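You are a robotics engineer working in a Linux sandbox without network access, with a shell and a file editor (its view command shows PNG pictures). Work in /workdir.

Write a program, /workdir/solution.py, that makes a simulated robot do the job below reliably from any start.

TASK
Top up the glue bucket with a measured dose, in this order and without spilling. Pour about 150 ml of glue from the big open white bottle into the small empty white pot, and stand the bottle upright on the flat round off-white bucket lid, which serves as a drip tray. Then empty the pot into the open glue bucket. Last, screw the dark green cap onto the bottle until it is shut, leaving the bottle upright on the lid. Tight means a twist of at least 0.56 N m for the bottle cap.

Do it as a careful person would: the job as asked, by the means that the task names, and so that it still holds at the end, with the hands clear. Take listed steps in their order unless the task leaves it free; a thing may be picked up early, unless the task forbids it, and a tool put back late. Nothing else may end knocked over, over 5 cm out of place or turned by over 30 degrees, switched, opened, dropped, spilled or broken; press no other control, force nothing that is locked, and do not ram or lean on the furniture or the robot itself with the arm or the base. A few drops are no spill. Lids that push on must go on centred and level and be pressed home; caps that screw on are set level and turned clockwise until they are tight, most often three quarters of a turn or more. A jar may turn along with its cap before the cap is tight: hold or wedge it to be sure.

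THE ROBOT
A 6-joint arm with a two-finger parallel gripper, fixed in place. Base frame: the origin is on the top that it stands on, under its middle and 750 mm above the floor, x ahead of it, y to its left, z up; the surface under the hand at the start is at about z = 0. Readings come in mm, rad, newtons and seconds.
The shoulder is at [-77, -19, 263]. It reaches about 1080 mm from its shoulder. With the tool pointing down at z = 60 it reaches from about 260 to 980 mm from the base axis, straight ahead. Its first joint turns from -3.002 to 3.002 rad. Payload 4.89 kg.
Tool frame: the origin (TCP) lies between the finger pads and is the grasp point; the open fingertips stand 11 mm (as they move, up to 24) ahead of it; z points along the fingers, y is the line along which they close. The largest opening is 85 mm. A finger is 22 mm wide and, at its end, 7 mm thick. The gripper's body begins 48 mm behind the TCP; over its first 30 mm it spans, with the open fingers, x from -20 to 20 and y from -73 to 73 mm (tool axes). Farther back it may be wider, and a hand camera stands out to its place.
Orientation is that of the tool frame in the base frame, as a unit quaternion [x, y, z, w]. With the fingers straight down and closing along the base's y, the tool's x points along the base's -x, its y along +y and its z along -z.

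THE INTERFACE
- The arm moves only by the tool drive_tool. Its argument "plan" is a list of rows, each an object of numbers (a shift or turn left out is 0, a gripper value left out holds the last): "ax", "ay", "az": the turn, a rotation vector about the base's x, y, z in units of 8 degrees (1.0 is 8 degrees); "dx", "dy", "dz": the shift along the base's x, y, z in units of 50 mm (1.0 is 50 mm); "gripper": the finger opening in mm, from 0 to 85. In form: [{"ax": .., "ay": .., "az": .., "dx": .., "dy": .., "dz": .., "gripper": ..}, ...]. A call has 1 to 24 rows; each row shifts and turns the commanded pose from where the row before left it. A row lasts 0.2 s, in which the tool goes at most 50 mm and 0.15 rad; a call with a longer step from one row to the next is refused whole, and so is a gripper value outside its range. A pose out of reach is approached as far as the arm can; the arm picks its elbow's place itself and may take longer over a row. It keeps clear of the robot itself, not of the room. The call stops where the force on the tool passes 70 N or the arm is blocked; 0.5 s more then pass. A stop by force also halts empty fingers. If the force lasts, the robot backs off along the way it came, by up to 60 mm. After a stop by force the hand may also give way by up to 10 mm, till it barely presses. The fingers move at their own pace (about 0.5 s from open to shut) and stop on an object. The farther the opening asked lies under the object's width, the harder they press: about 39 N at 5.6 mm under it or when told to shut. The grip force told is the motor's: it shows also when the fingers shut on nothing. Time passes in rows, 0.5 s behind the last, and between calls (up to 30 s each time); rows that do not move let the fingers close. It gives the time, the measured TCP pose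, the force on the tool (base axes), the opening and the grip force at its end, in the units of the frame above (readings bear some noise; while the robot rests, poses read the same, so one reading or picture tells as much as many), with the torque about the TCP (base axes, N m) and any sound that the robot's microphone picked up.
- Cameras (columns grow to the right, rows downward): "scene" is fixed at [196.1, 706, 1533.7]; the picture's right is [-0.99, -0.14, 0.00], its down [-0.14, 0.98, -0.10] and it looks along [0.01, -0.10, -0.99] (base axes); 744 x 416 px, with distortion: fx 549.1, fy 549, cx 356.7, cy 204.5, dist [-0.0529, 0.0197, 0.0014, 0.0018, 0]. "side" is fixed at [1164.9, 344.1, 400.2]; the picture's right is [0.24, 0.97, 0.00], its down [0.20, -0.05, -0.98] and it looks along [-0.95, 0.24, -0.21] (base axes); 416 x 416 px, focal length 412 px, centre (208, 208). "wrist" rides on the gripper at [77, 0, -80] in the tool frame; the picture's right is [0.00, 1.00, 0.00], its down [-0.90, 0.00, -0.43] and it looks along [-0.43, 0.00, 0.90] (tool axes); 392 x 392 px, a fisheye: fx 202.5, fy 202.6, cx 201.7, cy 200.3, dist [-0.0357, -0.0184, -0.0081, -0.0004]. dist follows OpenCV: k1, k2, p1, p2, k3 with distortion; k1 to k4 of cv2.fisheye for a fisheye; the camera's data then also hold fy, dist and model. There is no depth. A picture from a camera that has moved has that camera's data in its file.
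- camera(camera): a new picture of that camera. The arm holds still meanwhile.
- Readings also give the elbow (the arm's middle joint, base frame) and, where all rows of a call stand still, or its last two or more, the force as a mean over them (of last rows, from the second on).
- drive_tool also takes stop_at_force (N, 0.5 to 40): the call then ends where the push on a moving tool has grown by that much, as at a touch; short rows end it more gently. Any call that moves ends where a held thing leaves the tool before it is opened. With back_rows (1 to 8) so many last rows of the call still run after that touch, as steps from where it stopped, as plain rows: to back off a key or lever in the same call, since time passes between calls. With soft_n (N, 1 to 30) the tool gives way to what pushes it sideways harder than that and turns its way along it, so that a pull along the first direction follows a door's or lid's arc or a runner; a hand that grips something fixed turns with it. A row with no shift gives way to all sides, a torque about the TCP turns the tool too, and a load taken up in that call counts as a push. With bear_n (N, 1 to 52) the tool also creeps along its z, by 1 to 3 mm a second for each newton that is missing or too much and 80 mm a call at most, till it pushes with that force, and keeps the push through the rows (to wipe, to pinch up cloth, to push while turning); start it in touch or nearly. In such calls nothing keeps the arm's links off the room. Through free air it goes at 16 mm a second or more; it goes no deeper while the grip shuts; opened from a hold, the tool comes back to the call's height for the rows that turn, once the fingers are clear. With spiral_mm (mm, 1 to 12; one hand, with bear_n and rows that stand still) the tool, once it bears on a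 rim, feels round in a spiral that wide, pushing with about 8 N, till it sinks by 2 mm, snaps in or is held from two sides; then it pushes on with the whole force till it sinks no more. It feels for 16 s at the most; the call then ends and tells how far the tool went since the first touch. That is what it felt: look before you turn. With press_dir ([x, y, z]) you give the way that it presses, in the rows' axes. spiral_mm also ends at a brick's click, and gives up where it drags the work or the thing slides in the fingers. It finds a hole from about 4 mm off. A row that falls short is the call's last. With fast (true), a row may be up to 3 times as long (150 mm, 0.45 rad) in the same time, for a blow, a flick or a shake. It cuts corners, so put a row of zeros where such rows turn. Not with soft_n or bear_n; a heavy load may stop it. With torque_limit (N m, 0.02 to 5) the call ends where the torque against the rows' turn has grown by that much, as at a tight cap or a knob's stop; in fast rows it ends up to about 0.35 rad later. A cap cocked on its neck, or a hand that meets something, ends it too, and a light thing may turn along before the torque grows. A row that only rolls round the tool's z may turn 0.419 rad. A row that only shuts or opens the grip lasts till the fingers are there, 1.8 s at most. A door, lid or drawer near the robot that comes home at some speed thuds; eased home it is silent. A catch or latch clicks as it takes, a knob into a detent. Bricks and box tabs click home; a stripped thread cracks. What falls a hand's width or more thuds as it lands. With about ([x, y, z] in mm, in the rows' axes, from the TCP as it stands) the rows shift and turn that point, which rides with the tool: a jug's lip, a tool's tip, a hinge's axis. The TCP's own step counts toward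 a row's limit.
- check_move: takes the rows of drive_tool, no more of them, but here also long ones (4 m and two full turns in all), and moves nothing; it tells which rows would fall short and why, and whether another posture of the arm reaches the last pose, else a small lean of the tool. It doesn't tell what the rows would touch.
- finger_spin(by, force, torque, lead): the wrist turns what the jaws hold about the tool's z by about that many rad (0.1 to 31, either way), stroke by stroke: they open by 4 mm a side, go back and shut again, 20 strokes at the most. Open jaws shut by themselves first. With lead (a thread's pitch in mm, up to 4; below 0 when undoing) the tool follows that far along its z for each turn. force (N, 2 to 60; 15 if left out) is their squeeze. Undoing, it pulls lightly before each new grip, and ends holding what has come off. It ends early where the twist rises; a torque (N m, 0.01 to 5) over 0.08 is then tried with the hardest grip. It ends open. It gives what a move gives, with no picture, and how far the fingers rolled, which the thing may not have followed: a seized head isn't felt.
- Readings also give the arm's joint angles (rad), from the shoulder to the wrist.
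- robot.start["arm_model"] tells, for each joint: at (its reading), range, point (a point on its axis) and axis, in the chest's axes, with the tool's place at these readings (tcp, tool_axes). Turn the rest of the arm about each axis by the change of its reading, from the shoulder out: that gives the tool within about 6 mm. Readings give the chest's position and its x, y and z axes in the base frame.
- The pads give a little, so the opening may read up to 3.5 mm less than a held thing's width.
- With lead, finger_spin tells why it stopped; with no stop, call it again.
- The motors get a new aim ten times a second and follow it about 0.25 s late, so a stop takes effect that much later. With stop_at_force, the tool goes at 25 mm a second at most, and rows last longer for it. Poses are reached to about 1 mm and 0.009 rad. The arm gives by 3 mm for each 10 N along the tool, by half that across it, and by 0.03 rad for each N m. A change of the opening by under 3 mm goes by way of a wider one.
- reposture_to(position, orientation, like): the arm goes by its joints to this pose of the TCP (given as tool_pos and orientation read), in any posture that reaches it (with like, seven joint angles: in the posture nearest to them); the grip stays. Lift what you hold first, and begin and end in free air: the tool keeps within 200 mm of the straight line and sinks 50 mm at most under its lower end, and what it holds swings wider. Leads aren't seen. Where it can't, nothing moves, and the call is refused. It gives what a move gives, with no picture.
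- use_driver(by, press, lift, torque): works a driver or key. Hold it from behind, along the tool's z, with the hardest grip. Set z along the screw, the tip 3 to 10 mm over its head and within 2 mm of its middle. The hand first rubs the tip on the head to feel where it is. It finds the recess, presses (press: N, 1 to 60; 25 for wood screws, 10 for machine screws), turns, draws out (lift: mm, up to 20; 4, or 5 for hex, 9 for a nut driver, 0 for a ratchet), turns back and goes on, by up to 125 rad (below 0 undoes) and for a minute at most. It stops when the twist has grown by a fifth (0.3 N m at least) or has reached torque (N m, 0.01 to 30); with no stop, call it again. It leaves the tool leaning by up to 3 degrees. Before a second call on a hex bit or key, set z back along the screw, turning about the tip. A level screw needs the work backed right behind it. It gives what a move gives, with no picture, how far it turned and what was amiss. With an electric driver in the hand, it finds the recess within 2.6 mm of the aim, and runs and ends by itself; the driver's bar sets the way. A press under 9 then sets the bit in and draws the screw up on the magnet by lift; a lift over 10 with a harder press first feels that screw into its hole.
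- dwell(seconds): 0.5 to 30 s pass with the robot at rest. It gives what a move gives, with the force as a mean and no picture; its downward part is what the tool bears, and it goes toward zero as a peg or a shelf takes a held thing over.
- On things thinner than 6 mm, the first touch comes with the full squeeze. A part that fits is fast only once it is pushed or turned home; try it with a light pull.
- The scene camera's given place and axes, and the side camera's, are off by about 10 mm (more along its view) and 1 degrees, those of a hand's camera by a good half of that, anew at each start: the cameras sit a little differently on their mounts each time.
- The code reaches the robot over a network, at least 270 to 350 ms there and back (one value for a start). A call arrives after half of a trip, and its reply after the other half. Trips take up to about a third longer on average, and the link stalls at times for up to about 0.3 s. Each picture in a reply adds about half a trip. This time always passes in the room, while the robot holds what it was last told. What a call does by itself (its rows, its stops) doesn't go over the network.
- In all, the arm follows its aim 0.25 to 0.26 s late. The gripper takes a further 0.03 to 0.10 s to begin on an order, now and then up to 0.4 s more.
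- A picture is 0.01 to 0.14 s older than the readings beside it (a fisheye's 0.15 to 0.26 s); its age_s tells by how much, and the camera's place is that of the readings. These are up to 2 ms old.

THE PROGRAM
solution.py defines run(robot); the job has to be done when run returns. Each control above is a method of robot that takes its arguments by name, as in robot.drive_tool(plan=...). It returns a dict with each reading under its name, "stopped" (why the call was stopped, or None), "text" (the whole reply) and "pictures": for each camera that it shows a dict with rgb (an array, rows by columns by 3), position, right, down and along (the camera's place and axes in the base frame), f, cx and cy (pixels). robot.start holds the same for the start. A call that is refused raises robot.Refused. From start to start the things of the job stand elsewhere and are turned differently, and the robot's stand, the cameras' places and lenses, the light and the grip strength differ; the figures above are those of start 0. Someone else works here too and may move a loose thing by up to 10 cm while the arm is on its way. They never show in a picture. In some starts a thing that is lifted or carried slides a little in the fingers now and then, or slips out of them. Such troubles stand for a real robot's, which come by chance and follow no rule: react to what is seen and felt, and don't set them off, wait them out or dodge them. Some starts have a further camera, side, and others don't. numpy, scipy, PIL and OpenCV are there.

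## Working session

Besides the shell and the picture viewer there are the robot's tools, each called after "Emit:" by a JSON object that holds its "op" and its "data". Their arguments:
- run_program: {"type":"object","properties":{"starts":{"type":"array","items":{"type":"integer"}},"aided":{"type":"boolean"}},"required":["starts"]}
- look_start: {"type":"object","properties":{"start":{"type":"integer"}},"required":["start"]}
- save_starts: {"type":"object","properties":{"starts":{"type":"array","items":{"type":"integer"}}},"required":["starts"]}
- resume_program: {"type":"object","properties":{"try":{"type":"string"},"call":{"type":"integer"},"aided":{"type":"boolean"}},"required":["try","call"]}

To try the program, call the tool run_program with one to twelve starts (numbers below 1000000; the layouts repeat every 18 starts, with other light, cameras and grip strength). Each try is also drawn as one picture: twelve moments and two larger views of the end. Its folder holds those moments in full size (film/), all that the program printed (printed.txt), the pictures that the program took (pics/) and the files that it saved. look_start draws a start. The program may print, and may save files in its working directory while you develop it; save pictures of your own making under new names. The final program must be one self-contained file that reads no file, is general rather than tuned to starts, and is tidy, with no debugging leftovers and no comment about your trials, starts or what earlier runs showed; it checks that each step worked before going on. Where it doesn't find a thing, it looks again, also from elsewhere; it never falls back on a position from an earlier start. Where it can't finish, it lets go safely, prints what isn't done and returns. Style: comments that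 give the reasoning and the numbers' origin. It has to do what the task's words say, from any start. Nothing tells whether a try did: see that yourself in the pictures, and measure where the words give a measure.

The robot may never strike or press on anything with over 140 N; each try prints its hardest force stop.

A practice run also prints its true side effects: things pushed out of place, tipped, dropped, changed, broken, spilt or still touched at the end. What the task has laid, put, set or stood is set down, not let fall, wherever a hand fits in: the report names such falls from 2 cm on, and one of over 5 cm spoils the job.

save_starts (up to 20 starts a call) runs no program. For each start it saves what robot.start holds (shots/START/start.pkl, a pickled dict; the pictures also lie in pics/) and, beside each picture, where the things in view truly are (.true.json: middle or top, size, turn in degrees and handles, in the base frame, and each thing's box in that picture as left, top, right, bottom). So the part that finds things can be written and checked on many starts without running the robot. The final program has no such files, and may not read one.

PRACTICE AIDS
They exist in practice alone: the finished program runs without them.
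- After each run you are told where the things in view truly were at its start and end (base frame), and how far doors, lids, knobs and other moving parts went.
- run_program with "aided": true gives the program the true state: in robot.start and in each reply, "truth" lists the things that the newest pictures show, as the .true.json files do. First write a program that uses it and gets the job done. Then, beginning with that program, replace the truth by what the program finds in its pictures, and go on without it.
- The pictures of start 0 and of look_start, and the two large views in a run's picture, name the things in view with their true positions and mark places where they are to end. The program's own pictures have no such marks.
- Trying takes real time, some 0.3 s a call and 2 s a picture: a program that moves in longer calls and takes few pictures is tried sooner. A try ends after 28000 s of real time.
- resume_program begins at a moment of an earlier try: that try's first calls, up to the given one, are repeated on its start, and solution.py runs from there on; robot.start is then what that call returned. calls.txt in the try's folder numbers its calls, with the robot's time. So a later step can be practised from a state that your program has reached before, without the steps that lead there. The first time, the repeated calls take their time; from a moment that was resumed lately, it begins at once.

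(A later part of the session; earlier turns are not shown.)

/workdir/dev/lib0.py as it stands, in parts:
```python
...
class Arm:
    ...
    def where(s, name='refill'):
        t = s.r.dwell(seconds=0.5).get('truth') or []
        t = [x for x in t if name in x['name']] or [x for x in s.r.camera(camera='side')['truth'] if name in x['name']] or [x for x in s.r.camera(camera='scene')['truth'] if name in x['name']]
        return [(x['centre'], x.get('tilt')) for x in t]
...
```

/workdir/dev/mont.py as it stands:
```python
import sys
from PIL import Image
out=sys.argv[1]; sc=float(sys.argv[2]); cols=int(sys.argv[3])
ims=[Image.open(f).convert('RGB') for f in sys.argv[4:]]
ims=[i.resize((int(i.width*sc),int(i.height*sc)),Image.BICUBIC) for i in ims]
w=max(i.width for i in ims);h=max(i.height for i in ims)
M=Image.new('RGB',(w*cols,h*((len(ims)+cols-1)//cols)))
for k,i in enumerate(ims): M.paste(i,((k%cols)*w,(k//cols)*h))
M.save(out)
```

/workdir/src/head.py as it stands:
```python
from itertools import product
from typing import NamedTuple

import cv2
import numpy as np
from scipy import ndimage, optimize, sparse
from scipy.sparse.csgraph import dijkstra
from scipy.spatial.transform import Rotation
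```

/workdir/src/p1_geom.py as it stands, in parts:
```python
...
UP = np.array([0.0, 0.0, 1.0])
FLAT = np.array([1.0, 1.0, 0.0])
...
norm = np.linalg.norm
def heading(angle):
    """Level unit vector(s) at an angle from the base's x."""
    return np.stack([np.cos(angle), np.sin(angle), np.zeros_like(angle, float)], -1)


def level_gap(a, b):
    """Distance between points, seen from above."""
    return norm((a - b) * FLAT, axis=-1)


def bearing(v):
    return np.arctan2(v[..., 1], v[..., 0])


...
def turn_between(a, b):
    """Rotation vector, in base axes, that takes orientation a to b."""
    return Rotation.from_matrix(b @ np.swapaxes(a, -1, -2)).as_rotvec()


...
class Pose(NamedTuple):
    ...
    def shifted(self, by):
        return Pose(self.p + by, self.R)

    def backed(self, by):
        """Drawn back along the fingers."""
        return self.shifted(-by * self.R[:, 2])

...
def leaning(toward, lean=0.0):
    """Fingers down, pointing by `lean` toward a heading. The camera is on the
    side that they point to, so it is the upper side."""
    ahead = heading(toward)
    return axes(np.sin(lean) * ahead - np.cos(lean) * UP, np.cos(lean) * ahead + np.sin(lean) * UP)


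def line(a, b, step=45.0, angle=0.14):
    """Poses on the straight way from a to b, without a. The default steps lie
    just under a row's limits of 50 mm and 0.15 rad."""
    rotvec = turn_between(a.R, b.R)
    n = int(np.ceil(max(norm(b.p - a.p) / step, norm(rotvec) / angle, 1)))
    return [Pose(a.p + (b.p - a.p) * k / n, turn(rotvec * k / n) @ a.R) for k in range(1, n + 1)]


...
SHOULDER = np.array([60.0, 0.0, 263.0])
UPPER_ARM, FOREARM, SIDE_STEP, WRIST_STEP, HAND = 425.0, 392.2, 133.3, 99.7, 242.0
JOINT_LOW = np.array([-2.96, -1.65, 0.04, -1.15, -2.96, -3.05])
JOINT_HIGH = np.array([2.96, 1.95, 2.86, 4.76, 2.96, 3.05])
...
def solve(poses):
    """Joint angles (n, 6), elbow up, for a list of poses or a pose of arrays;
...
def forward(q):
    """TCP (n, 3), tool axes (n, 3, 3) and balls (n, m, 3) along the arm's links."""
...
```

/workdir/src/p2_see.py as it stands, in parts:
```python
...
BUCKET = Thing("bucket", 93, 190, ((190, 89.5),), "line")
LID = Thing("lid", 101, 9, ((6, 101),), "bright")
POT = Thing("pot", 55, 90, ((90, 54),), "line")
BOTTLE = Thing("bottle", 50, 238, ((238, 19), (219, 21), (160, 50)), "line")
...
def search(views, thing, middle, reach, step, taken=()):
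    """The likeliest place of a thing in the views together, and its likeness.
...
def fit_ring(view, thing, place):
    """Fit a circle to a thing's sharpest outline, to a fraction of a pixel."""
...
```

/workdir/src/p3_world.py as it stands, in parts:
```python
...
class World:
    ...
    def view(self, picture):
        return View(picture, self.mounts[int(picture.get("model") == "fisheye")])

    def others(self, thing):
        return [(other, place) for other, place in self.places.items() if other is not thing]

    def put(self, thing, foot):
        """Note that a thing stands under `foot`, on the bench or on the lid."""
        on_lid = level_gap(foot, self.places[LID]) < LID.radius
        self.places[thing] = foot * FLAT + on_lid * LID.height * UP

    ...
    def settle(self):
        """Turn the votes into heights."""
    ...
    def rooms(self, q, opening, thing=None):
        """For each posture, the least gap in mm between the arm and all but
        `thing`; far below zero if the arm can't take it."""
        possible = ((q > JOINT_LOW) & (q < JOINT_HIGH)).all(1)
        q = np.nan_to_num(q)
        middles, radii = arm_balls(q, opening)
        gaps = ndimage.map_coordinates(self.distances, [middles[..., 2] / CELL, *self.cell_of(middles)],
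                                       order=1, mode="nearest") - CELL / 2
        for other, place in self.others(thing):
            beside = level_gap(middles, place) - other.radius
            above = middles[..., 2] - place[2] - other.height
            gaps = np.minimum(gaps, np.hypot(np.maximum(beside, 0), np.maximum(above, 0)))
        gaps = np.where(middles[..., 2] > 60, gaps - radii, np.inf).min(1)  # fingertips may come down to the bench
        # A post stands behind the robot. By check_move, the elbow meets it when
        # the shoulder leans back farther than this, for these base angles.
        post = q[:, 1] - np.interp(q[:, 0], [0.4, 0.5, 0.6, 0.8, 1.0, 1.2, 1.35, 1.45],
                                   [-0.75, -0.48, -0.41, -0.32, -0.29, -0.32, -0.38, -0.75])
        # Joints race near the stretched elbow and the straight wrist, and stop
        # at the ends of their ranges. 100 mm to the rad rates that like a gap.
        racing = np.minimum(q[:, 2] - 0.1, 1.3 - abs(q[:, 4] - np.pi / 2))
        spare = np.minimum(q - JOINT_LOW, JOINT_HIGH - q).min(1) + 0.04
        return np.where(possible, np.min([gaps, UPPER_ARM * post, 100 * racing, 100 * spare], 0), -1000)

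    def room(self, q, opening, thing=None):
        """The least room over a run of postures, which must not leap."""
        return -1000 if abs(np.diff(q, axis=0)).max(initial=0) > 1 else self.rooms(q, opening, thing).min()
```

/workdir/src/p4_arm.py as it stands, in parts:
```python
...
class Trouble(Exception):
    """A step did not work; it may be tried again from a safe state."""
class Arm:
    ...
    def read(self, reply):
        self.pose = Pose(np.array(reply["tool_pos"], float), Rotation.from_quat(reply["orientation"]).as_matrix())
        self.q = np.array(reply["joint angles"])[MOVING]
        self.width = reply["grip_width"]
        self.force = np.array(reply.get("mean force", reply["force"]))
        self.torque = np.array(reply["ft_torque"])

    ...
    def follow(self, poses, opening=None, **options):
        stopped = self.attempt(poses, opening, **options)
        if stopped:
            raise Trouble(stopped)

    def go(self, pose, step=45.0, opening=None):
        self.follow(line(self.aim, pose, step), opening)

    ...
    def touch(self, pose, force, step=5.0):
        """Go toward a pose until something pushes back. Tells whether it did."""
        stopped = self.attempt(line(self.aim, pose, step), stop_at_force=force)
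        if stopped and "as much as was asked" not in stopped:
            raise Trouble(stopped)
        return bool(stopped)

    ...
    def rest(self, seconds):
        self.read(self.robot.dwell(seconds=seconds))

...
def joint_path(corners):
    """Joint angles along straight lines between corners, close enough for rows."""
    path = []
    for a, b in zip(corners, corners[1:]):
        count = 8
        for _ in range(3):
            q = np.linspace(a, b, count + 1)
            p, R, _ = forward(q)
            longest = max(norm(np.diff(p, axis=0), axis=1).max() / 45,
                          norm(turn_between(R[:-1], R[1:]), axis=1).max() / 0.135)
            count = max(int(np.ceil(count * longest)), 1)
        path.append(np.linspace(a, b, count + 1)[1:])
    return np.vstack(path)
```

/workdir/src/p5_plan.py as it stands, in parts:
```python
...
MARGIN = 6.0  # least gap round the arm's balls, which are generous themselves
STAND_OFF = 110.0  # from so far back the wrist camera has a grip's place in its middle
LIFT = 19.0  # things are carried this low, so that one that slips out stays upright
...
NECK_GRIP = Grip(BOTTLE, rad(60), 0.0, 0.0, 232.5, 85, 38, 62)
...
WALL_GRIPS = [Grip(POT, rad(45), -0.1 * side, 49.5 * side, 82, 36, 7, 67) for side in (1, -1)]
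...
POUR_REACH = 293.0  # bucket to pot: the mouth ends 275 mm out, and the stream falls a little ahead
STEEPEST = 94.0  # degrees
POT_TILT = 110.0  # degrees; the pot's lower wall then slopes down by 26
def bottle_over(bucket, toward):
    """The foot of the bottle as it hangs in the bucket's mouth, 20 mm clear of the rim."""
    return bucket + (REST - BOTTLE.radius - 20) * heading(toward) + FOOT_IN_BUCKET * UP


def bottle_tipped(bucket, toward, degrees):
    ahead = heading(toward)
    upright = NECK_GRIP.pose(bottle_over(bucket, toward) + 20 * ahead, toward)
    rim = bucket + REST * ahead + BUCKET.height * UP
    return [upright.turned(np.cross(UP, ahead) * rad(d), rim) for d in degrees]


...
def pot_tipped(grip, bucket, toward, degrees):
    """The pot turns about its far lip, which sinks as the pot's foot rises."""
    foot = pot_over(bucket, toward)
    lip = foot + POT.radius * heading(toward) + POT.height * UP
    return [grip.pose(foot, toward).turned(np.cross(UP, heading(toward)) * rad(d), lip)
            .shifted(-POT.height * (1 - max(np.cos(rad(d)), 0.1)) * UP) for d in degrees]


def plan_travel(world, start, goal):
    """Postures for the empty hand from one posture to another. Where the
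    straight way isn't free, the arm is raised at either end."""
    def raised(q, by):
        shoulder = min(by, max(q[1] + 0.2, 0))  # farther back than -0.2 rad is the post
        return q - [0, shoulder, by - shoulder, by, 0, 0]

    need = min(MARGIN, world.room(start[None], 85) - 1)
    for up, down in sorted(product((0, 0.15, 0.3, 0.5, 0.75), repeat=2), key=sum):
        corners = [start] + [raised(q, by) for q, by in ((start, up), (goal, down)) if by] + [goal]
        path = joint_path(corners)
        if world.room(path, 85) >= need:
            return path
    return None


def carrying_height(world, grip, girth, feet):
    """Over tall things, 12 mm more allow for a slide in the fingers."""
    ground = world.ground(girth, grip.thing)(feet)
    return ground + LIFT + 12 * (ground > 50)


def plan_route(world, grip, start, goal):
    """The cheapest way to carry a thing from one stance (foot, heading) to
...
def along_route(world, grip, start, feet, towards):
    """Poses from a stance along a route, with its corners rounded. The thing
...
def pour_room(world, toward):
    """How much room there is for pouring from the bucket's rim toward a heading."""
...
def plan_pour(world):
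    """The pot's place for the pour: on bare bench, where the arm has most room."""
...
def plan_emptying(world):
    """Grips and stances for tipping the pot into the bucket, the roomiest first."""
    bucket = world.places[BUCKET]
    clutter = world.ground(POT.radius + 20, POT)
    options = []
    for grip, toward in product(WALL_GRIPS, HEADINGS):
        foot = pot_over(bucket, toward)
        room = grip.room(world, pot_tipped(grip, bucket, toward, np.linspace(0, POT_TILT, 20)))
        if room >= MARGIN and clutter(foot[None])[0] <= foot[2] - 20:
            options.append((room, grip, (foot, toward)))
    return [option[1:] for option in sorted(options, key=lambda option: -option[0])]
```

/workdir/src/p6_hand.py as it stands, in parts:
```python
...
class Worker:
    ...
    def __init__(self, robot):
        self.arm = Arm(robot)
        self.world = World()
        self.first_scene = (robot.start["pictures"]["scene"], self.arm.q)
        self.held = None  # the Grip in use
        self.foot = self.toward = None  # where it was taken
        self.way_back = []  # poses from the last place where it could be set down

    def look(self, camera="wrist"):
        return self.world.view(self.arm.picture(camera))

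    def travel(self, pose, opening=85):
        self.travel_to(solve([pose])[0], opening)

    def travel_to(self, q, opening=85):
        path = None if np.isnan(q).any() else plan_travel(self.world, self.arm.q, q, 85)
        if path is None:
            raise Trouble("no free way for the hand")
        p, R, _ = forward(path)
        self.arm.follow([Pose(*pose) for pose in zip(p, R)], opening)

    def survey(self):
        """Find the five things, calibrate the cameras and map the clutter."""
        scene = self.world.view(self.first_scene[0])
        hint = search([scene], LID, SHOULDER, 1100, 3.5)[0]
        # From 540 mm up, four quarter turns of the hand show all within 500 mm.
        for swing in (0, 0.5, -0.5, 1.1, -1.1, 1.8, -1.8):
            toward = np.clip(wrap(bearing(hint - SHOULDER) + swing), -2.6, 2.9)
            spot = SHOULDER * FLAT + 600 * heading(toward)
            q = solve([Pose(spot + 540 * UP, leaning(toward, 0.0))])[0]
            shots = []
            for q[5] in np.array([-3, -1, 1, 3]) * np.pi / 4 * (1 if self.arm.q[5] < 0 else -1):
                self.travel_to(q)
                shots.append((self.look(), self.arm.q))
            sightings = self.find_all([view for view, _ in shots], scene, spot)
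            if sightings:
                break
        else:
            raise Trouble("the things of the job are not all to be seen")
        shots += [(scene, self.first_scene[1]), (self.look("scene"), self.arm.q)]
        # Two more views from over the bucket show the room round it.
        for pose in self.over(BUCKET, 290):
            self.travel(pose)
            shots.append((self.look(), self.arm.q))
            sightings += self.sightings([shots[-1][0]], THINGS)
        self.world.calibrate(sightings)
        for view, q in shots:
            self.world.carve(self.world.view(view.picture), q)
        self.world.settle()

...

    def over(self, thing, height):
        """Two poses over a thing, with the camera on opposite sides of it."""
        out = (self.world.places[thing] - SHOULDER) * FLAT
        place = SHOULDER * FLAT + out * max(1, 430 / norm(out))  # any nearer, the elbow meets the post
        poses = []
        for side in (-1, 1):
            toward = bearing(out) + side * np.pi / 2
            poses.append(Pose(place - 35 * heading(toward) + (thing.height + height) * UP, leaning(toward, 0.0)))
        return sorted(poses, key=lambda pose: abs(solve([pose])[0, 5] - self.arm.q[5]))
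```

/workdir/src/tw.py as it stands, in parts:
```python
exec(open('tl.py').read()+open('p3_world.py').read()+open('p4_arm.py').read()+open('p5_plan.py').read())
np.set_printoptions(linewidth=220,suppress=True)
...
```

```bash
cd /workdir/src; python - <<'EOF'
s=open('p3_world.py').read()
old=s[s.index("        # Joints race near"):s.index("    def room(self")]
new='''        # Joints race near the stretched elbow and the straight wrist, and the
        # folded elbow brings the hand near the robot. 100 mm to the rad rates
        # that like a gap.
        awkward = np.min([q[:, 2] - 0.1, 2.9 - q[:, 2], 1.3 - abs(q[:, 4] - np.pi / 2)], 0)
        return np.where(possible, np.min([gaps, UPPER_ARM * post, 100 * awkward], 0), -1000)

'''
s=s.replace(old,new)
s=s.replace("possible = ((q > JOINT_LOW) & (q < JOINT_HIGH)).all(1)","possible = ((q > JOINT_LOW + 0.03) & (q < JOINT_HIGH - 0.03)).all(1)")
open('p3_world.py','w').write(s)

s=open('p5_plan.py').read()
a=s.index('def plan_travel'); b=s.index('def carrying_height')
s=s[:a]+'''def plan_travel(world, start, goal):
    """Postures for the empty hand from one posture to another. The arm is
    raised at either end, so that the hand crosses over all that someone might
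    move meanwhile, and farther where the way isn't free."""
    def raised(q):
        by = np.array([0, 0.1, 0.2, 0.3, 0.4, 0.55, 0.75, 1.0])
        shoulder = np.minimum(by, max(q[1] + 0.2, 0))  # farther back than -0.2 rad is the post
        options = q - np.outer(shoulder, [0, 1, -1, 0, 0, 0]) - np.outer(by, [0, 0, 1, 1, 0, 0])
        return list(enumerate(options[forward(options)[0][:, 2] > BOTTLE.height + 45]))

    need = min(MARGIN, world.room(start[None], 85) - 1)
    for (_, up), (_, down) in sorted(product(raised(start), raised(goal)), key=lambda pair: pair[0][0] + pair[1][0]):
        path = joint_path([start, up, down, goal])
        if world.room(path, 85) >= need:
            return path
    return None


'''+s[b:]
s=s.replace('''    """Grips and stances for tipping the pot into the bucket, the roomiest first."""''','''    """The roomiest few grips and stances for tipping the pot into the bucket."""''')
s=s.replace('''    return [option[1:] for option in sorted(options, key=lambda option: -option[0])]
''','''    options.sort(key=lambda option: -option[0])
    return [option[1:] for option in options[:8] if option[0] >= min(0.6 * options[0][0], 25)]
''')
open('p5_plan.py','w').write(s)

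s=open('p4_arm.py').read()
s=s.replace('''    for a, b in zip(corners, corners[1:]):
        count = 8
''','''    for a, b in zip(corners, corners[1:]):
        if path and (a == b).all():
            continue
        count = 8
''')
open('p4_arm.py','w').write(s)

s=open('p6_hand.py').read()
s=s.replace('''        self.held = None  # the Grip in use
        self.foot = self.toward = None  # where it was taken
        self.way_back = []  # poses from the last place where it could be set down
''','''        self.held = None  # the Grip in use
        self.trail = []  # the poses through which the held thing has come
''')
s=s.replace("plan_travel(self.world, self.arm.q, q, 85)","plan_travel(self.world, self.arm.q, q)")
s=s.replace('''        p, R, _ = forward(path)
''','''        p, R, _ = forward(path)
        self.arm.aim = self.arm.pose
''')
s=s.replace("leaning(toward, 0.0)","leaning(toward)")
a=s.index("    def over(self")
s=s[:a]+'''    def over(self, thing, height):
        """Two poses over a thing, with the camera on opposite sides of it."""
        out = (self.world.places[thing] - SHOULDER) * FLAT
        z = thing.height + height
        # Any nearer, the elbow meets the post; any farther, it is stretched.
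        radius = np.clip(norm(out), 430, np.interp(z, [90, 240, 330, 400, 550], [905, 880, 850, 815, 700]))
        place = SHOULDER * FLAT + radius * out / norm(out) + z * UP
        towards = bearing(out) + np.array([-1, 1]) * np.pi / 2
        poses = [Pose(place - 35 * heading(toward), leaning(toward)) for toward in towards]
        return sorted(poses, key=lambda pose: abs(solve([pose])[0, 5] - self.arm.q[5]))

    def spot(self, thing, view, reach=130):
        """Where a view shows a thing near its last place, or None."""
        place, score = search([view], thing, self.world.places[thing], reach, 2.5, self.world.others(thing))
        fit = fit_ring(view, thing, place)
        log("   spot", thing.name, "fish" if view.fisheye else "scene", fit.place - self.world.places[thing], "score %.2f share %.2f r %.1f" % (score, fit.share, fit.radius))
        return fit.place if score > 0.3 and fit.share > 0.45 else None

    def seek(self, thing):
        """Find a thing that isn't to be seen from where the hand is."""
        print("Looking for the %s from elsewhere." % thing.name)
        for height, reach in ((200, 150), (290, 300)):
            for pose in self.over(thing, height):
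                self.travel(pose)
                for camera in ("wrist", "scene"):
                    place = self.spot(thing, self.look(camera), reach)
                    if place is not None:
                        return place
        raise Trouble("the %s isn't to be seen standing anywhere near" % thing.name)

    def review(self, things):
        """Check on things from where the hand is. Tells whether one has been moved."""
        views = [self.look(), self.look("scene")]
        moved = False
        for thing in things:
            places = [place for place in (self.spot(thing, view) for view in views) if place is not None]
            if places and level_gap(np.array(places), self.world.places[thing]).min() > 9:
                print("The %s has been moved." % thing.name)
                self.world.places[thing], moved = places[0], True
        return moved

    def take(self, options):
        """Grasp a thing for the cheapest of the options (grip, goal stance).
        Gives that goal and the route to it."""
        world, thing = self.world, options[0][0].thing
        for _ in range(4):
            foot = world.places[thing]
            routes = [plan_route(world, grip, (foot, None), goal) for grip, goal in options]
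            best = np.argmin([cost for cost, _, _ in routes])
            (grip, goal), (_, feet, towards) = options[best], routes[best]
            if feet is None:
                raise Trouble("no way to take and carry the %s" % thing.name)
            if self.approach(grip, towards[0]):
                self.grasp(grip, towards[0])
                return goal, (feet, towards)
        raise Trouble("the %s keeps moving" % thing.name)

    def approach(self, grip, toward):
        """Bring the open fingers near a thing, looking twice on the way. Tells
        whether it still stands about where it stood."""
        world, thing = self.world, grip.thing
        foot = world.places[thing]
        self.travel(grip.pose(foot, toward).backed(STAND_OFF), grip.opening)
        self.review([other for other, _ in world.others(thing)])
        for _ in range(2):
            place = self.spot(thing, self.look())
            if place is None or level_gap(place, foot) > 15:
                self.arm.go(grip.pose(foot, toward).backed(STAND_OFF))
                world.places[thing] = self.seek(thing) if place is None else place
                return False
            world.places[thing] = place
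            self.arm.settle(grip.pose(place, toward).backed(55))
        return True

    def grasp(self, grip, toward):
        arm, name = self.arm, grip.thing.name
        pose = grip.pose(self.world.places[grip.thing], toward)
        self.held, self.trail = grip, []
        if arm.touch(pose, 6, 15):
            raise Trouble("the fingers met something on their way to the %s" % name)
        arm.settle(pose)
        arm.grip(0)
        log("grasp", name, arm.width, arm.force, arm.pose.p - pose.p)
        if not self.holding():
            raise Trouble("the fingers have not got the %s" % name)

    def holding(self):
        return self.held is not None and abs(self.arm.width - self.held.width) < 4

    def stance(self):
        return self.held.stance(self.arm.aim)

    def carry(self, poses):
        """Move the held thing through poses, and note how far it came."""
        try:
            self.arm.follow(poses)
        finally:
            if poses:
                gaps = [norm(pose.p - self.arm.aim.p) + 100 * norm(pose.R - self.arm.aim.R) for pose in poses]
                self.trail += poses[:np.argmin(gaps) + 1]
        if not self.holding():
            raise Trouble("the %s has slipped" % self.held.thing.name)

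    def route_poses(self, route):
        poses = along_route(self.world, self.held, self.stance(), *route)
        if self.held.room(self.world, poses) < 0:
            raise Trouble("the way for the %s is no longer free" % self.held.thing.name)
        return poses

    def back_out(self):
        """Take the held thing back along its trail till it is over bare bench or the lid."""
        poses = []
        while self.trail:
            poses += line(poses[-1] if poses else self.arm.aim, self.trail.pop(), 31, 0.1)
            if self.held.stance(poses[-1])[0][2] < LIFT + 11:
                break
        self.arm.follow(poses)

    def set_down(self):
        """Lower the held thing till it stands, and let go of it."""
        arm = self.arm
        foot, _ = self.stance()
        if not arm.touch(arm.aim.shifted(-(foot[2] + 8) * UP), 4, 3):
            raise Trouble("the %s met no ground" % self.held.thing.name)
        log("touch", self.held.thing.name, self.held.stance(arm.pose)[0], arm.force, arm.width)
        arm.go(arm.aim.shifted(-1.5 * UP))  # the rest of its weight, at 0.3 mm for each N
        self.release()

    def release(self):
        arm, grip = self.arm, self.held
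        self.held = None
        arm.grip(grip.opening)
        arm.go(arm.aim.backed(STAND_OFF), 25)
        self.world.put(grip.thing, grip.stance(arm.aim.backed(-STAND_OFF))[0])

    def place(self, thing):
        """Look where a thing that was let go stands."""
        place = self.spot(thing, self.look())
        self.world.put(thing, self.seek(thing) if place is None else place)
        return self.world.places[thing]

    def let_go(self):
        """After trouble: set down what is held, and clear the hand."""
        if self.held and self.arm.width > self.held.width - 6 and self.trail:
            self.back_out()
            self.set_down()
        elif self.held:
            self.release()
'''
open('p6_hand.py','w').write(s)
EOF
cat > p7_job.py <<'EOF'
# --------------------------------------------------------------------- job

DOSE = 150.0  # ml
NEWTONS_PER_ML = 0.01354  # sodium silicate glue, by the label: 1.38 g/ml
# A brisk tip, held for 1.8 s, lets out 0.52 of the glue that stands over the
# mouth's lower edge. That is 43 ml for each degree beyond the brink.
BRINK = 83.8  # degrees, for the bottle as it is filled
ML_PER_DEGREE = 43.0
SHARE_PER_TIP = 0.52


class Job(Worker):
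    """The steps of the job. Each can be begun again after trouble."""

    def __init__(self, robot):
        super().__init__(robot)
        self.full_weight = None
        self.poured = 0.0
        self.brink = BRINK
        self.emptied = False

    def weigh(self, seconds):
        """The force reading's grain of 0.5 N averages out to 0.05 N in 12 s."""
        self.arm.rest(seconds)
        return -self.arm.force[2]

    def pour_heading(self):
        """The heading from the bucket to the pot, if the pot stands right for the pour."""
        reach = self.world.places[POT] - self.world.places[BUCKET]
        if abs(norm(reach) - POUR_REACH) < 14 and pour_room(self.world, bearing(reach)) > MARGIN - 3:
            return bearing(reach)
        return None

    def fetch_pot(self):
        if self.pour_heading() is None:
            spot = plan_pour(self.world)
            _, route = self.take([(grip, (spot, None)) for grip in WALL_GRIPS])
            self.carry(self.route_poses(route))
            self.set_down()
            self.place(POT)

    def fill_pot(self):
        self.fetch_pot()
        toward, bucket = self.pour_heading(), self.world.places[BUCKET]
        if toward is None:
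            raise Trouble("the pot doesn't stand where the stream will fall")
        (foot, _), route = self.take([(NECK_GRIP, (bottle_over(bucket, toward), toward))])
        poses = self.route_poses(route)
        low = next(k for k, pose in enumerate(poses) if NECK_GRIP.stance(pose)[0][2] > 60)
        self.carry(poses[:max(low - 1, 1)])
        self.review([BUCKET, POT])
        self.check_neck()
        self.carry(poses[max(low - 1, 1):])
        hanging = NECK_GRIP.pose(foot, toward)
        if self.arm.touch(hanging, 6, 15):
            raise Trouble("the bottle met the bucket")
        self.arm.settle(hanging)
        self.review([POT])
        self.dose(bucket, toward, hanging)

    def check_neck(self):
        self.look()
        log("neck", self.arm.width, self.arm.torque)

    def dose(self, bucket, toward, hanging):
        if self.full_weight is None:
            self.full_weight = self.weigh(16)
        for _ in range(8):
            if self.poured > DOSE - 8:
                return
            self.check_neck()
            wanted = min(DOSE - self.poured, 110)
            peak = min(self.brink + (self.poured + wanted / SHARE_PER_TIP) / ML_PER_DEGREE, STEEPEST)
            self.tip_bottle(bucket, toward, peak)
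            self.arm.go(hanging, 7)
            self.arm.rest(1)
            before, self.poured = self.poured, (self.full_weight - self.weigh(12)) / NEWTONS_PER_ML
            log("peak %.2f brink %.2f poured %.1f full %.2f" % (peak, self.brink, self.poured, self.full_weight), self.arm.width)
            if self.poured - before > 10:
                self.brink = peak - (before + (self.poured - before) / SHARE_PER_TIP) / ML_PER_DEGREE
            else:
                self.brink += 0.7
        raise Trouble("only %.0f ml have come out" % self.poured)

    def tip_bottle(self, bucket, toward, peak):
        arm = self.arm
        arm.go(bottle_tipped(bucket, toward, [0])[0], 7)
        try:
            arm.follow(bottle_tipped(bucket, toward, np.linspace(0, 45, 13)[1:]))
            log("at45", arm.force, arm.pose.p - arm.aim.p)
            arm.follow(bottle_tipped(bucket, toward, [*np.linspace(45, peak, 13)[1:], *[peak] * 9, *(peak - 3.7 * np.arange(1, 4))]))
            log("at78", arm.force, arm.pose.p - arm.aim.p)
            self.look()
        finally:
            if self.arm.width > 30:
                tilt = np.degrees(norm(turn_between(leaning(toward, NECK_GRIP.lean), arm.aim.R)))
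                arm.follow(bottle_tipped(bucket, toward, np.linspace(tilt, 0, int(tilt / 3.7) + 2)[1:]))

    def stand_bottle(self):
        world = self.world
        if self.holding():
            self.back_out()
            self.review([LID])
            _, *route = plan_route(world, NECK_GRIP, self.stance(), (self.place_on_lid(), None))
        else:
            _, route = self.take([(NECK_GRIP, (self.place_on_lid(), None))])
        self.carry(self.route_poses(route))
        self.set_down()
        if level_gap(self.place(BOTTLE), world.places[LID]) > 35:
            raise Trouble("the bottle doesn't stand in the lid's middle")

    def place_on_lid(self):
        """The lid's middle, or a little nearer if the hand can't reach over that."""
        out = self.world.places[LID] - SHOULDER * FLAT
        return self.world.places[LID] - np.clip(norm(out) - 855, 0, 28) * out / norm(out) + LID.height * UP

    def empty_pot(self):
        arm, bucket = self.arm, self.world.places[BUCKET]
        (foot, toward), route = self.take(plan_emptying(self.world))
        grip = self.held
        poses = self.route_poses(route)
        self.carry(poses[:1])
        log("pot weight", self.weigh(8), arm.torque)
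        self.look()
        self.carry(poses[1:])
        arm.settle(grip.pose(foot, toward))
        tilts = np.linspace(0, POT_TILT, 25)
        arm.follow(pot_tipped(grip, bucket, toward, tilts[1:]))
        for _ in range(4):
            self.look()
            log("pot left", self.weigh(5), arm.width)
        arm.follow(pot_tipped(grip, bucket, toward, tilts[-2::-1]))
        self.carry(poses[-2::-1])
        self.set_down()
        self.place(POT)


def run(robot):
    job = Job(robot)
    steps = [("find the things", job.survey),
             ("pour 150 ml into the pot", job.fill_pot),
             ("stand the bottle on the lid", job.stand_bottle),
             ("empty the pot into the bucket", job.empty_pot)]
    for number, (what, step) in enumerate(steps):
        for _ in range(5):
            try:
                step()
                break
            except Trouble as trouble:
                print("Trouble while trying to %s: %s" % (what, trouble))
                job.let_go()
        else:
            print("Not done: %s." % "; ".join(what for what, _ in steps[number:]))
            break
        log("done:", what, {k.name: v for k, v in job.world.places.items()})
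EOF
cat > dbg.py <<'EOF'
np.set_printoptions(precision=2, suppress=True, linewidth=200)
def log(*a): print('#', *a, flush=True)
EOF
cat > b.sh <<'EOF'
cd /workdir/src; (for f in head.py dbg.py p1_geom.py p2_see.py p3_world.py p4_arm.py p5_plan.py p6_hand.py p7_job.py "$@"; do cat $f; printf '\n\n'; done) > ../solution.py; python -c "exec(open('../solution.py').read())"
EOF
bash b.sh
```

```text
(no output)
```

Emit:
{"op": "run_program", "data": {"starts": [0,16]}}

```text
start 0: the program ran to its end; ended at 286 s after 123 calls; force stops 0; side effects: none; picture: runs/030_start0/film.png
truly, at the start (base frame, mm): glue refill bottle middle [284.0, 853.0, 119.0], turned 54.0 degrees; glue pot middle [618.0, 678.0, 45.0], turned -1.0 degrees; bucket lid middle [288.0, 659.0, 5.0], turned -175.0 degrees; glue bucket middle [319.0, 323.0, 95.0], turned -172.0 degrees
truly, at the end (base frame, mm): glue refill bottle middle [289.0, 659.0, 128.0], turned 125.0 degrees; glue pot middle [125.0, 539.0, 48.0], turned -50.0 degrees; bucket lid middle [288.0, 659.0, 4.0], turned -175.0 degrees; glue bucket middle [319.0, 323.0, 95.0], turned -172.0 degrees; paper scrap middle [134.0, 531.0, 2.0], turned -180.0 degrees; bottle cap middle [50.0, 830.0, 8.0], turned -180.0 degrees; empty sachet middle [184.0, 448.0, 4.0], its own corners [[220.0, 462.0, 0.0], [180.0, 487.0, 3.0], [156.0, 440.0, 1.0], [189.0, 409.0, 0.0]], 95% lying open; paper scrap middle [268.0, 458.0, 2.0], turned 180.0 degrees; foil scrap middle [296.0, 485.0, 3.0], turned -180.0 degrees; skew-cut two-ply offcut middle [69.0, 283.0, 30.0], turned 72.0 degrees; iron weight middle [-250.0, 735.0, 38.0], turned -176.0 degrees; bucket handle middle [372.0, 331.0, 94.0], turned to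 -135.0 degrees (shut -135.0, open 135.0); empty sachet middle [452.0, 482.0, 5.0], its own corners [[430.0, 501.0, 0.0], [422.0, 476.0, 1.0], [471.0, 458.0, 4.0], [481.0, 492.0, 0.0]], 76% lying open; wrapper scrap middle [435.0, 414.0, 3.0], turned 180.0 degrees
truly, parts that move: bucket handle turns from -135 (shut) to 135 (open) degrees: -135 at the start, -135 to -135 on the way, -135 at the end
 r 53.4
# neck 36.5 [0.04 0.02 0.01]
#    spot pot fish [-3.73  3.79  0.  ] score 0.73 share 0.91 r 52.7
#    spot pot scene [-2.59  3.19  0.  ] score 0.82 share 1.00 r 53.4
# neck 36.5 [ 0.05  0.07 -0.01]
# at45 [ 3.5 -5.9 -7.5] [ 0.75 -1.85  0.9 ]
# at78 [ 0.7  0.  -3.4] [-0.08 -1.56  2.63]
# peak 88.72 brink 83.80 poured 81.2 full 11.48 36.2
# neck 36.2 [-0.01  0.   -0.02]
# at45 [ 3.5 -5.6 -5.6] [ 1.55 -2.25  2.4 ]
# at78 [ 2.  -0.8 -2.4] [ 0.25 -1.75  3.95]
# peak 90.05 brink 85.09 poured 143.3 full 11.48 36.2
# done: pour 150 ml into the pot {'lid': array([288.59, 661.13,   0.  ]), 'bucket': array([319.09, 322.44,   0.  ]), 'bottle': array([284.88, 852.27,   0.  ]), 'pot': array([123.9, 540.4,   0. ]), 'cap': array([ 50.67, 829.14,   0.  ])}
#    spot lid fish [-2.07 -0.83  0.  ] score 0.27 share 0.26 r 101.1
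#    spot lid scene [ 0.19 -1.5   0.  ] score 0.87 share 1.00 r 101.6
# touch bottle [290.14 658.7   15.9 ] [-0.3 -0.2 -9.2] 36.2
#    spot bottle fish [0.26 1.03 0.  ] score 0.49 share 0.96 r 18.3
# done: stand the bottle on the lid {'lid': array([288.59, 661.13,   0.  ]), 'bucket': array([319.09, 322.44,   0.  ]), 'bottle': array([290.4 , 659.73,   9.  ]), 'pot': array([123.9, 540.4,   0. ]), 'cap': array([ 50.67, 829.14,   0.  ])}
#    spot lid fish [ 1.64 -0.88  0.  ] score 0.54 share 0.80 r 102.2
#    spot lid scene [ 0.28 -1.56  0.  ] score 0.82 share 1.00 r 101.6
#    spot bucket fish [-16.1   20.36   0.  ] score 0.60 share 0.28 r 91.3
#    spot bucket scene [-0.38  0.36  0.  ] score 0.80 share 1.00 r 93.5
#    spot bottle fish [-65. -60.   0.] score 0.23 share 0.00 r 19.0
#    spot bottle scene [0.2  1.88 0.  ] score 0.58 share 0.92 r 18.1
#    spot cap fish [   2.5 -127.5    0. ] score 0.20 share 0.00 r 22.0
#    spot cap scene [-0.28  0.1   0.  ] score 0.70 share 0.86 r 23.5
#    spot pot fish [-1.11 -1.74  0.  ] score 0.61 share 0.53 r 54.3
#    spot pot fish [-2.   0.6  0. ] score 0.50 share 0.48 r 56.0
# grasp pot 8.8 [0.18 0.06 0.67] [-0.45  0.27  0.2 ]
# pot weight 2.14 [ 0.08 -0.05  0.  ]
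# pot left 0.37 8.8
# pot left 0.22 8.8
# pot left 0.28 8.4
# pot left 0.35 8.4
# touch pot [120.11 540.06   1.27] [-0.2 -0.4  1.4] 8.4
#    spot pot fish [ 4.59 -1.58  0.  ] score 0.61 share 0.61 r 54.9
# done: empty the pot into the bucket {'lid': array([288.59, 661.13,   0.  ]), 'bucket': array([319.09, 322.44,   0.  ]), 'bottle': array([290.4 , 659.73,   9.  ]), 'pot': array([124.7 , 538.48,   0.  ]), 'cap': array([ 50.67, 829.14,   0.  ])}

start 16: the program ran to its end; ended at 338 s after 138 calls; force stops 0; side effects: none; picture: runs/030_start16/film.png
truly, at the start (base frame, mm): glue refill bottle middle [707.0, 140.0, 119.0], turned 18.0 degrees; glue pot middle [559.0, -57.0, 45.0], turned 105.0 degrees; bucket lid middle [520.0, 180.0, 5.0], turned 0.0 degrees; glue bucket middle [531.0, 477.0, 95.0], turned 8.0 degrees
truly, at the end (base frame, mm): glue refill bottle middle [519.0, 179.0, 128.0], turned 25.0 degrees; glue pot middle [785.0, 335.0, 45.0], turned 84.0 degrees; bucket lid middle [520.0, 180.0, 4.0], turned 0.0 degrees; glue bucket middle [531.0, 477.0, 95.0], turned 8.0 degrees; paper scrap middle [717.0, 269.0, 2.0], turned 0.0 degrees; empty sachet middle [666.0, 352.0, 4.0], its own corners [[630.0, 338.0, 0.0], [670.0, 313.0, 3.0], [694.0, 360.0, 1.0], [661.0, 391.0, 0.0]], 95% lying open; paper scrap middle [582.0, 342.0, 2.0], turned 0.0 degrees; foil scrap middle [554.0, 315.0, 3.0], turned 0.0 degrees; bottle cap middle [800.0, -30.0, 8.0], turned 0.0 degrees; skew-cut two-ply offcut middle [781.0, 517.0, 30.0], turned -108.0 degrees; iron weight middle [1100.0, 65.0, 38.0], turned 4.0 degrees; bucket handle middle [478.0, 469.0, 94.0], turned to -135.0 degrees (shut -135.0, open 135.0); empty sachet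 middle [398.0, 318.0, 5.0], its own corners [[420.0, 299.0, 0.0], [428.0, 324.0, 1.0], [379.0, 342.0, 4.0], [369.0, 308.0, 0.0]], 76% lying open; wrapper scrap middle [415.0, 386.0, 3.0], turned 0.0 degrees
truly, parts that move: bucket handle turns from -135 (shut) to 135 (open) degrees: -135 at the start, -135 to -135 on the way, -135 at the end
 spot pot fish [-0.73 -0.58  0.  ] score 0.76 share 0.96 r 53.6
#    spot pot scene [-0.82 -0.57  0.  ] score 0.82 share 1.00 r 53.7
# neck 37.0 [-0.01 -0.03 -0.04]
# at45 [-5.4  2.  -6.1] [-1.27  2.08  4.1 ]
# at78 [-1.2  2.3 -3.2] [-0.95 -0.13  3.43]
# peak 88.72 brink 83.80 poured 85.7 full 11.53 36.2
# neck 36.2 [ 0.03  0.   -0.03]
# at45 [-5.3  2.3 -6.8] [-1.57  1.88  4.3 ]
# at78 [-0.8  0.7 -3.1] [-0.81 -0.15  3.48]
# peak 89.76 brink 84.89 poured 146.2 full 11.53 36.2
# done: pour 150 ml into the pot {'lid': array([520.  , 180.01,   0.  ]), 'bucket': array([531.16, 478.  ,   0.  ]), 'bottle': array([705.8, 140. ,   0. ]), 'pot': array([784.63, 332.88,   0.  ]), 'cap': array([799.86, -27.84,   0.  ])}
#    spot lid fish [ 89.45 -57.57   0.  ] score 0.23 share 0.17 r 100.7
#    spot lid scene [-0.24  0.61  0.  ] score 0.80 share 1.00 r 101.2
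# touch bottle [519.31 179.15  15.9 ] [-0.6 -0.2 -7.4] 36.2
#    spot bottle fish [-0.92  0.16  0.  ] score 0.48 share 1.00 r 18.2
# done: stand the bottle on the lid {'lid': array([520.  , 180.01,   0.  ]), 'bucket': array([531.16, 478.  ,   0.  ]), 'bottle': array([518.4 , 179.31,   9.  ]), 'pot': array([784.63, 332.88,   0.  ]), 'cap': array([799.86, -27.84,   0.  ])}
#    spot lid fish [-1.42  0.14  0.  ] score 0.61 share 0.68 r 102.1
#    spot lid scene [-0.18  0.63  0.  ] score 0.80 share 1.00 r 101.1
#    spot bucket fish [ 38.98 -55.56   0.  ] score 0.38 share 0.18 r 89.7
#    spot bucket scene [-0.08 -0.35  0.  ] score 0.82 share 0.99 r 93.5
#    spot bottle fish [ 47.5 110.    0. ] score 0.13 share 0.00 r 19.0
#    spot bottle scene [ 1.68 -1.09  0.  ] score 0.65 share 0.82 r 18.0
#    spot cap fish [-162.5 -162.5    0. ] score 0.00 share 0.00 r 22.0
#    spot cap scene [ 4.99 11.83  0.  ] score 0.55 share 0.46 r 20.2
The cap has been moved.
#    spot pot fish [0.03 0.36 0.  ] score 0.68 share 0.77 r 54.0
#    spot pot fish [-0.21  0.1   0.  ] score 0.58 share 0.61 r 53.9
# grasp pot 9.4 [-0.32 -0.04  0.53] [-0.44  0.38  0.  ]
# pot weight 2.2 [-0.07  0.11  0.  ]
# pot left 0.28 8.6
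# pot left 0.23 8.6
# pot left 0.27 8.6
# pot left 0.29 8.4
# touch pot [785.21 331.89   0.91] [-0.9 -0.2  2. ] 8.4
#    spot pot fish [-0.44  2.56  0.  ] score 0.63 share 0.72 r 53.9
# done: empty the pot into the bucket {'lid': array([520.  , 180.01,   0.  ]), 'bucket': array([531.16, 478.  ,   0.  ]), 'bottle': array([518.4 , 179.31,   9.  ]), 'pot': array([784.78, 334.45,   0.  ]), 'cap': array([804.85, -16.01,   0.  ])}
```

View /workdir/runs/030_start0/film.png

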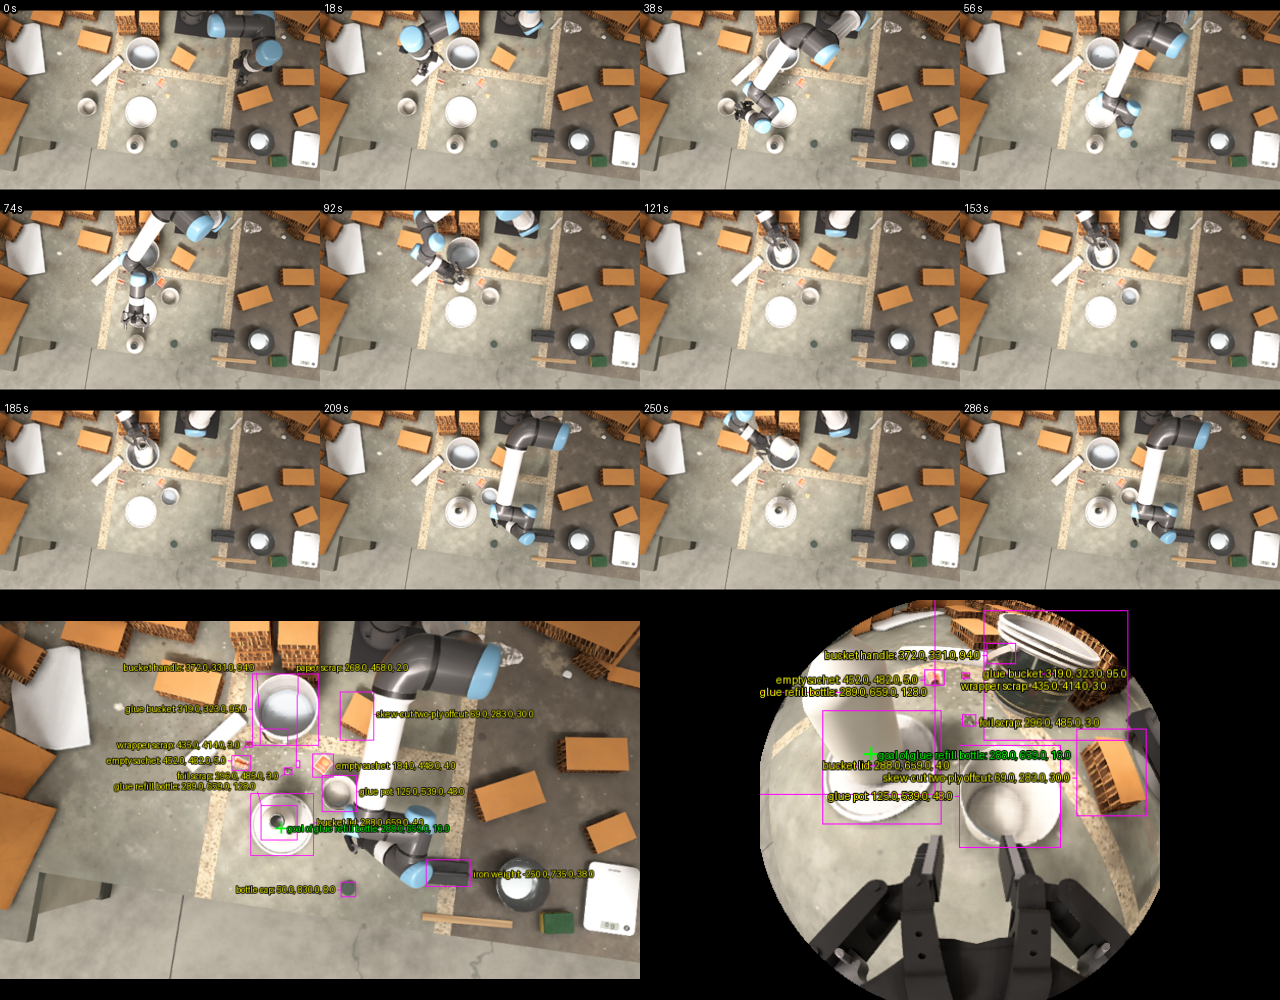

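```bash
cd /workdir; head -48 runs/030_start0/printed.txt | cut -c1-150; ls runs/030_start0/pics/*.png | xargs -n1 basename | tr '\n' ' '
```

```text
# done: find the things {'lid': array([288.59, 661.13,   0.  ]), 'bucket': array([319.09, 322.44,   0.  ]), 'bottle': array([285.65, 855.37,   0.  ]),
#    spot lid fish [117.5  55.    0. ] score 0.09 share 0.00 r 101.0
#    spot lid scene [ 0.27 -1.56  0.  ] score 0.56 share 0.69 r 101.6
#    spot bucket fish [122.5 -20.    0. ] score 0.00 share 0.00 r 89.5
#    spot bucket scene [-0.14  0.35  0.  ] score 0.41 share 0.64 r 93.3
#    spot bottle fish [-190. -190.    0.] score 0.00 share 0.00 r 19.0
#    spot bottle scene [-0.02 -0.05  0.  ] score 0.73 share 0.91 r 18.7
#    spot cap fish [-162.5 -162.5    0. ] score 0.00 share 0.00 r 22.0
#    spot cap scene [-0.27  0.28  0.  ] score 0.71 share 0.83 r 23.4
#    spot pot fish [-0.49 -0.06  0.  ] score 0.68 share 0.86 r 54.1
#    spot pot fish [-0.2  -0.38  0.  ] score 0.65 share 0.66 r 54.2
# grasp pot 8.0 [-0.02 -0.1   0.27] [ 0.45 -0.14  0.1 ]
# touch pot [122.83 539.26   3.85] [-0.1  0.7 -0.1] 8.0
#    spot pot fish [1.07 1.15 0.  ] score 0.57 share 0.59 r 54.8
#    spot lid fish [ 0.  -2.5  0. ] score 0.16 share 0.00 r 101.0
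#    spot lid scene [ 0.46 -1.58  0.  ] score 0.62 share 0.81 r 101.8
#    spot bucket fish [-232.5 -232.5    0. ] score 0.00 share 0.00 r 89.5
#    spot bucket scene [-2.06 -5.65  0.  ] score 0.40 share 0.33 r 89.2
#    spot pot fish [32.5 -5.   0. ] score 0.00 share 0.00 r 54.0
#    spot pot scene [-2.64  3.16  0.  ] score 0.82 share 1.00 r 53.4
#    spot cap fish [58.04 97.85  0.  ] score 0.19 share 0.38 r 25.3
#    spot cap scene [-0.22  0.31  0.  ] score 0.70 share 0.83 r 23.4
#    spot bottle fish [-0.96 -3.42  0.  ] score 0.49 share 1.00 r 18.3
#    spot bottle fish [0.19 0.31 0.  ] score 0.48 share 1.00 r 18.3
# grasp bottle 38.5 [-1.35 -0.32  0.34] [0.22 0.43 0.  ]
#    spot bucket fish [-100.95   71.88    0.  ] score 0.18 share 0.21 r 89.6
#    spot bucket scene [-0.1   0.44  0.  ] score 0.69 share 0.74 r 93.7
#    spot pot fish [-4.22  2.47  0.  ] score 0.77 share 0.54 r 53.2
#    spot pot scene [-2.55  3.17  0.  ] score 0.82 share 1.00 r 53.4
# neck 36.5 [0.04 0.02 0.01]
#    spot pot fish [-3.73  3.79  0.  ] score 0.73 share 0.91 r 52.7
#    spot pot scene [-2.59  3.19  0.  ] score 0.82 share 1.00 r 53.4
# neck 36.5 [ 0.05  0.07 -0.01]
# at45 [ 3.5 -5.9 -7.5] [ 0.75 -1.85  0.9 ]
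# at78 [ 0.7  0.  -3.4] [-0.08 -1.56  2.63]
# peak 88.72 brink 83.80 poured 81.2 full 11.48 36.2
# neck 36.2 [-0.01  0.   -0.02]
# at45 [ 3.5 -5.6 -5.6] [ 1.55 -2.25  2.4 ]
# at78 [ 2.  -0.8 -2.4] [ 0.25 -1.75  3.95]
# peak 90.05 brink 85.09 poured 143.3 full 11.48 36.2
# done: pour 150 ml into the pot {'lid': array([288.59, 661.13,   0.  ]), 'bucket': array([319.09, 322.44,   0.  ]), 'bottle': array([284.88, 852.27, 
#    spot lid fish [-2.07 -0.83  0.  ] score 0.27 share 0.26 r 101.1
#    spot lid scene [ 0.19 -1.5   0.  ] score 0.87 share 1.00 r 101.6
# touch bottle [290.14 658.7   15.9 ] [-0.3 -0.2 -9.2] 36.2
#    spot bottle fish [0.26 1.03 0.  ] score 0.49 share 0.96 r 18.3
# done: stand the bottle on the lid {'lid': array([288.59, 661.13,   0.  ]), 'bucket': array([319.09, 322.44,   0.  ]), 'bottle': array([290.4 , 659.7
#    spot lid fish [ 1.64 -0.88  0.  ] score 0.54 share 0.80 r 102.2
#    spot lid scene [ 0.28 -1.56  0.  ] score 0.82 share 1.00 r 101.6
000_scene.png 000_side.png 000_wrist.png 002_wrist.png 005_wrist.png 007_wrist.png 010_wrist.png 011_scene.png 013_wrist.png 017_wrist.png 021_wrist.png 022_scene.png 023_wrist.png 026_wrist.png 043_wrist.png 047_wrist.png 048_scene.png 049_wrist.png 052_wrist.png 062_wrist.png 064_scene.png 065_wrist.png 071_wrist.png 072_scene.png 075_wrist.png 080_wrist.png 087_wrist.png 092_wrist.png 100_wrist.png 101_scene.png 107_wrist.png 111_wrist.png 112_scene.png 113_wrist.png 116_wrist.png 126_wrist.png 132_wrist.png 135_wrist.png 137_wrist.png 139_wrist.png 149_wrist.png 
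```

```bash
cd /workdir; P=runs/030_start0/pics; python dev/mont.py /tmp/m.png 1 4 $P/052_wrist.png $P/065_wrist.png $P/075_wrist.png $P/080_wrist.png $P/092_wrist.png $P/116_wrist.png $P/126_wrist.png $P/139_wrist.png
```

```text
(no output)
```

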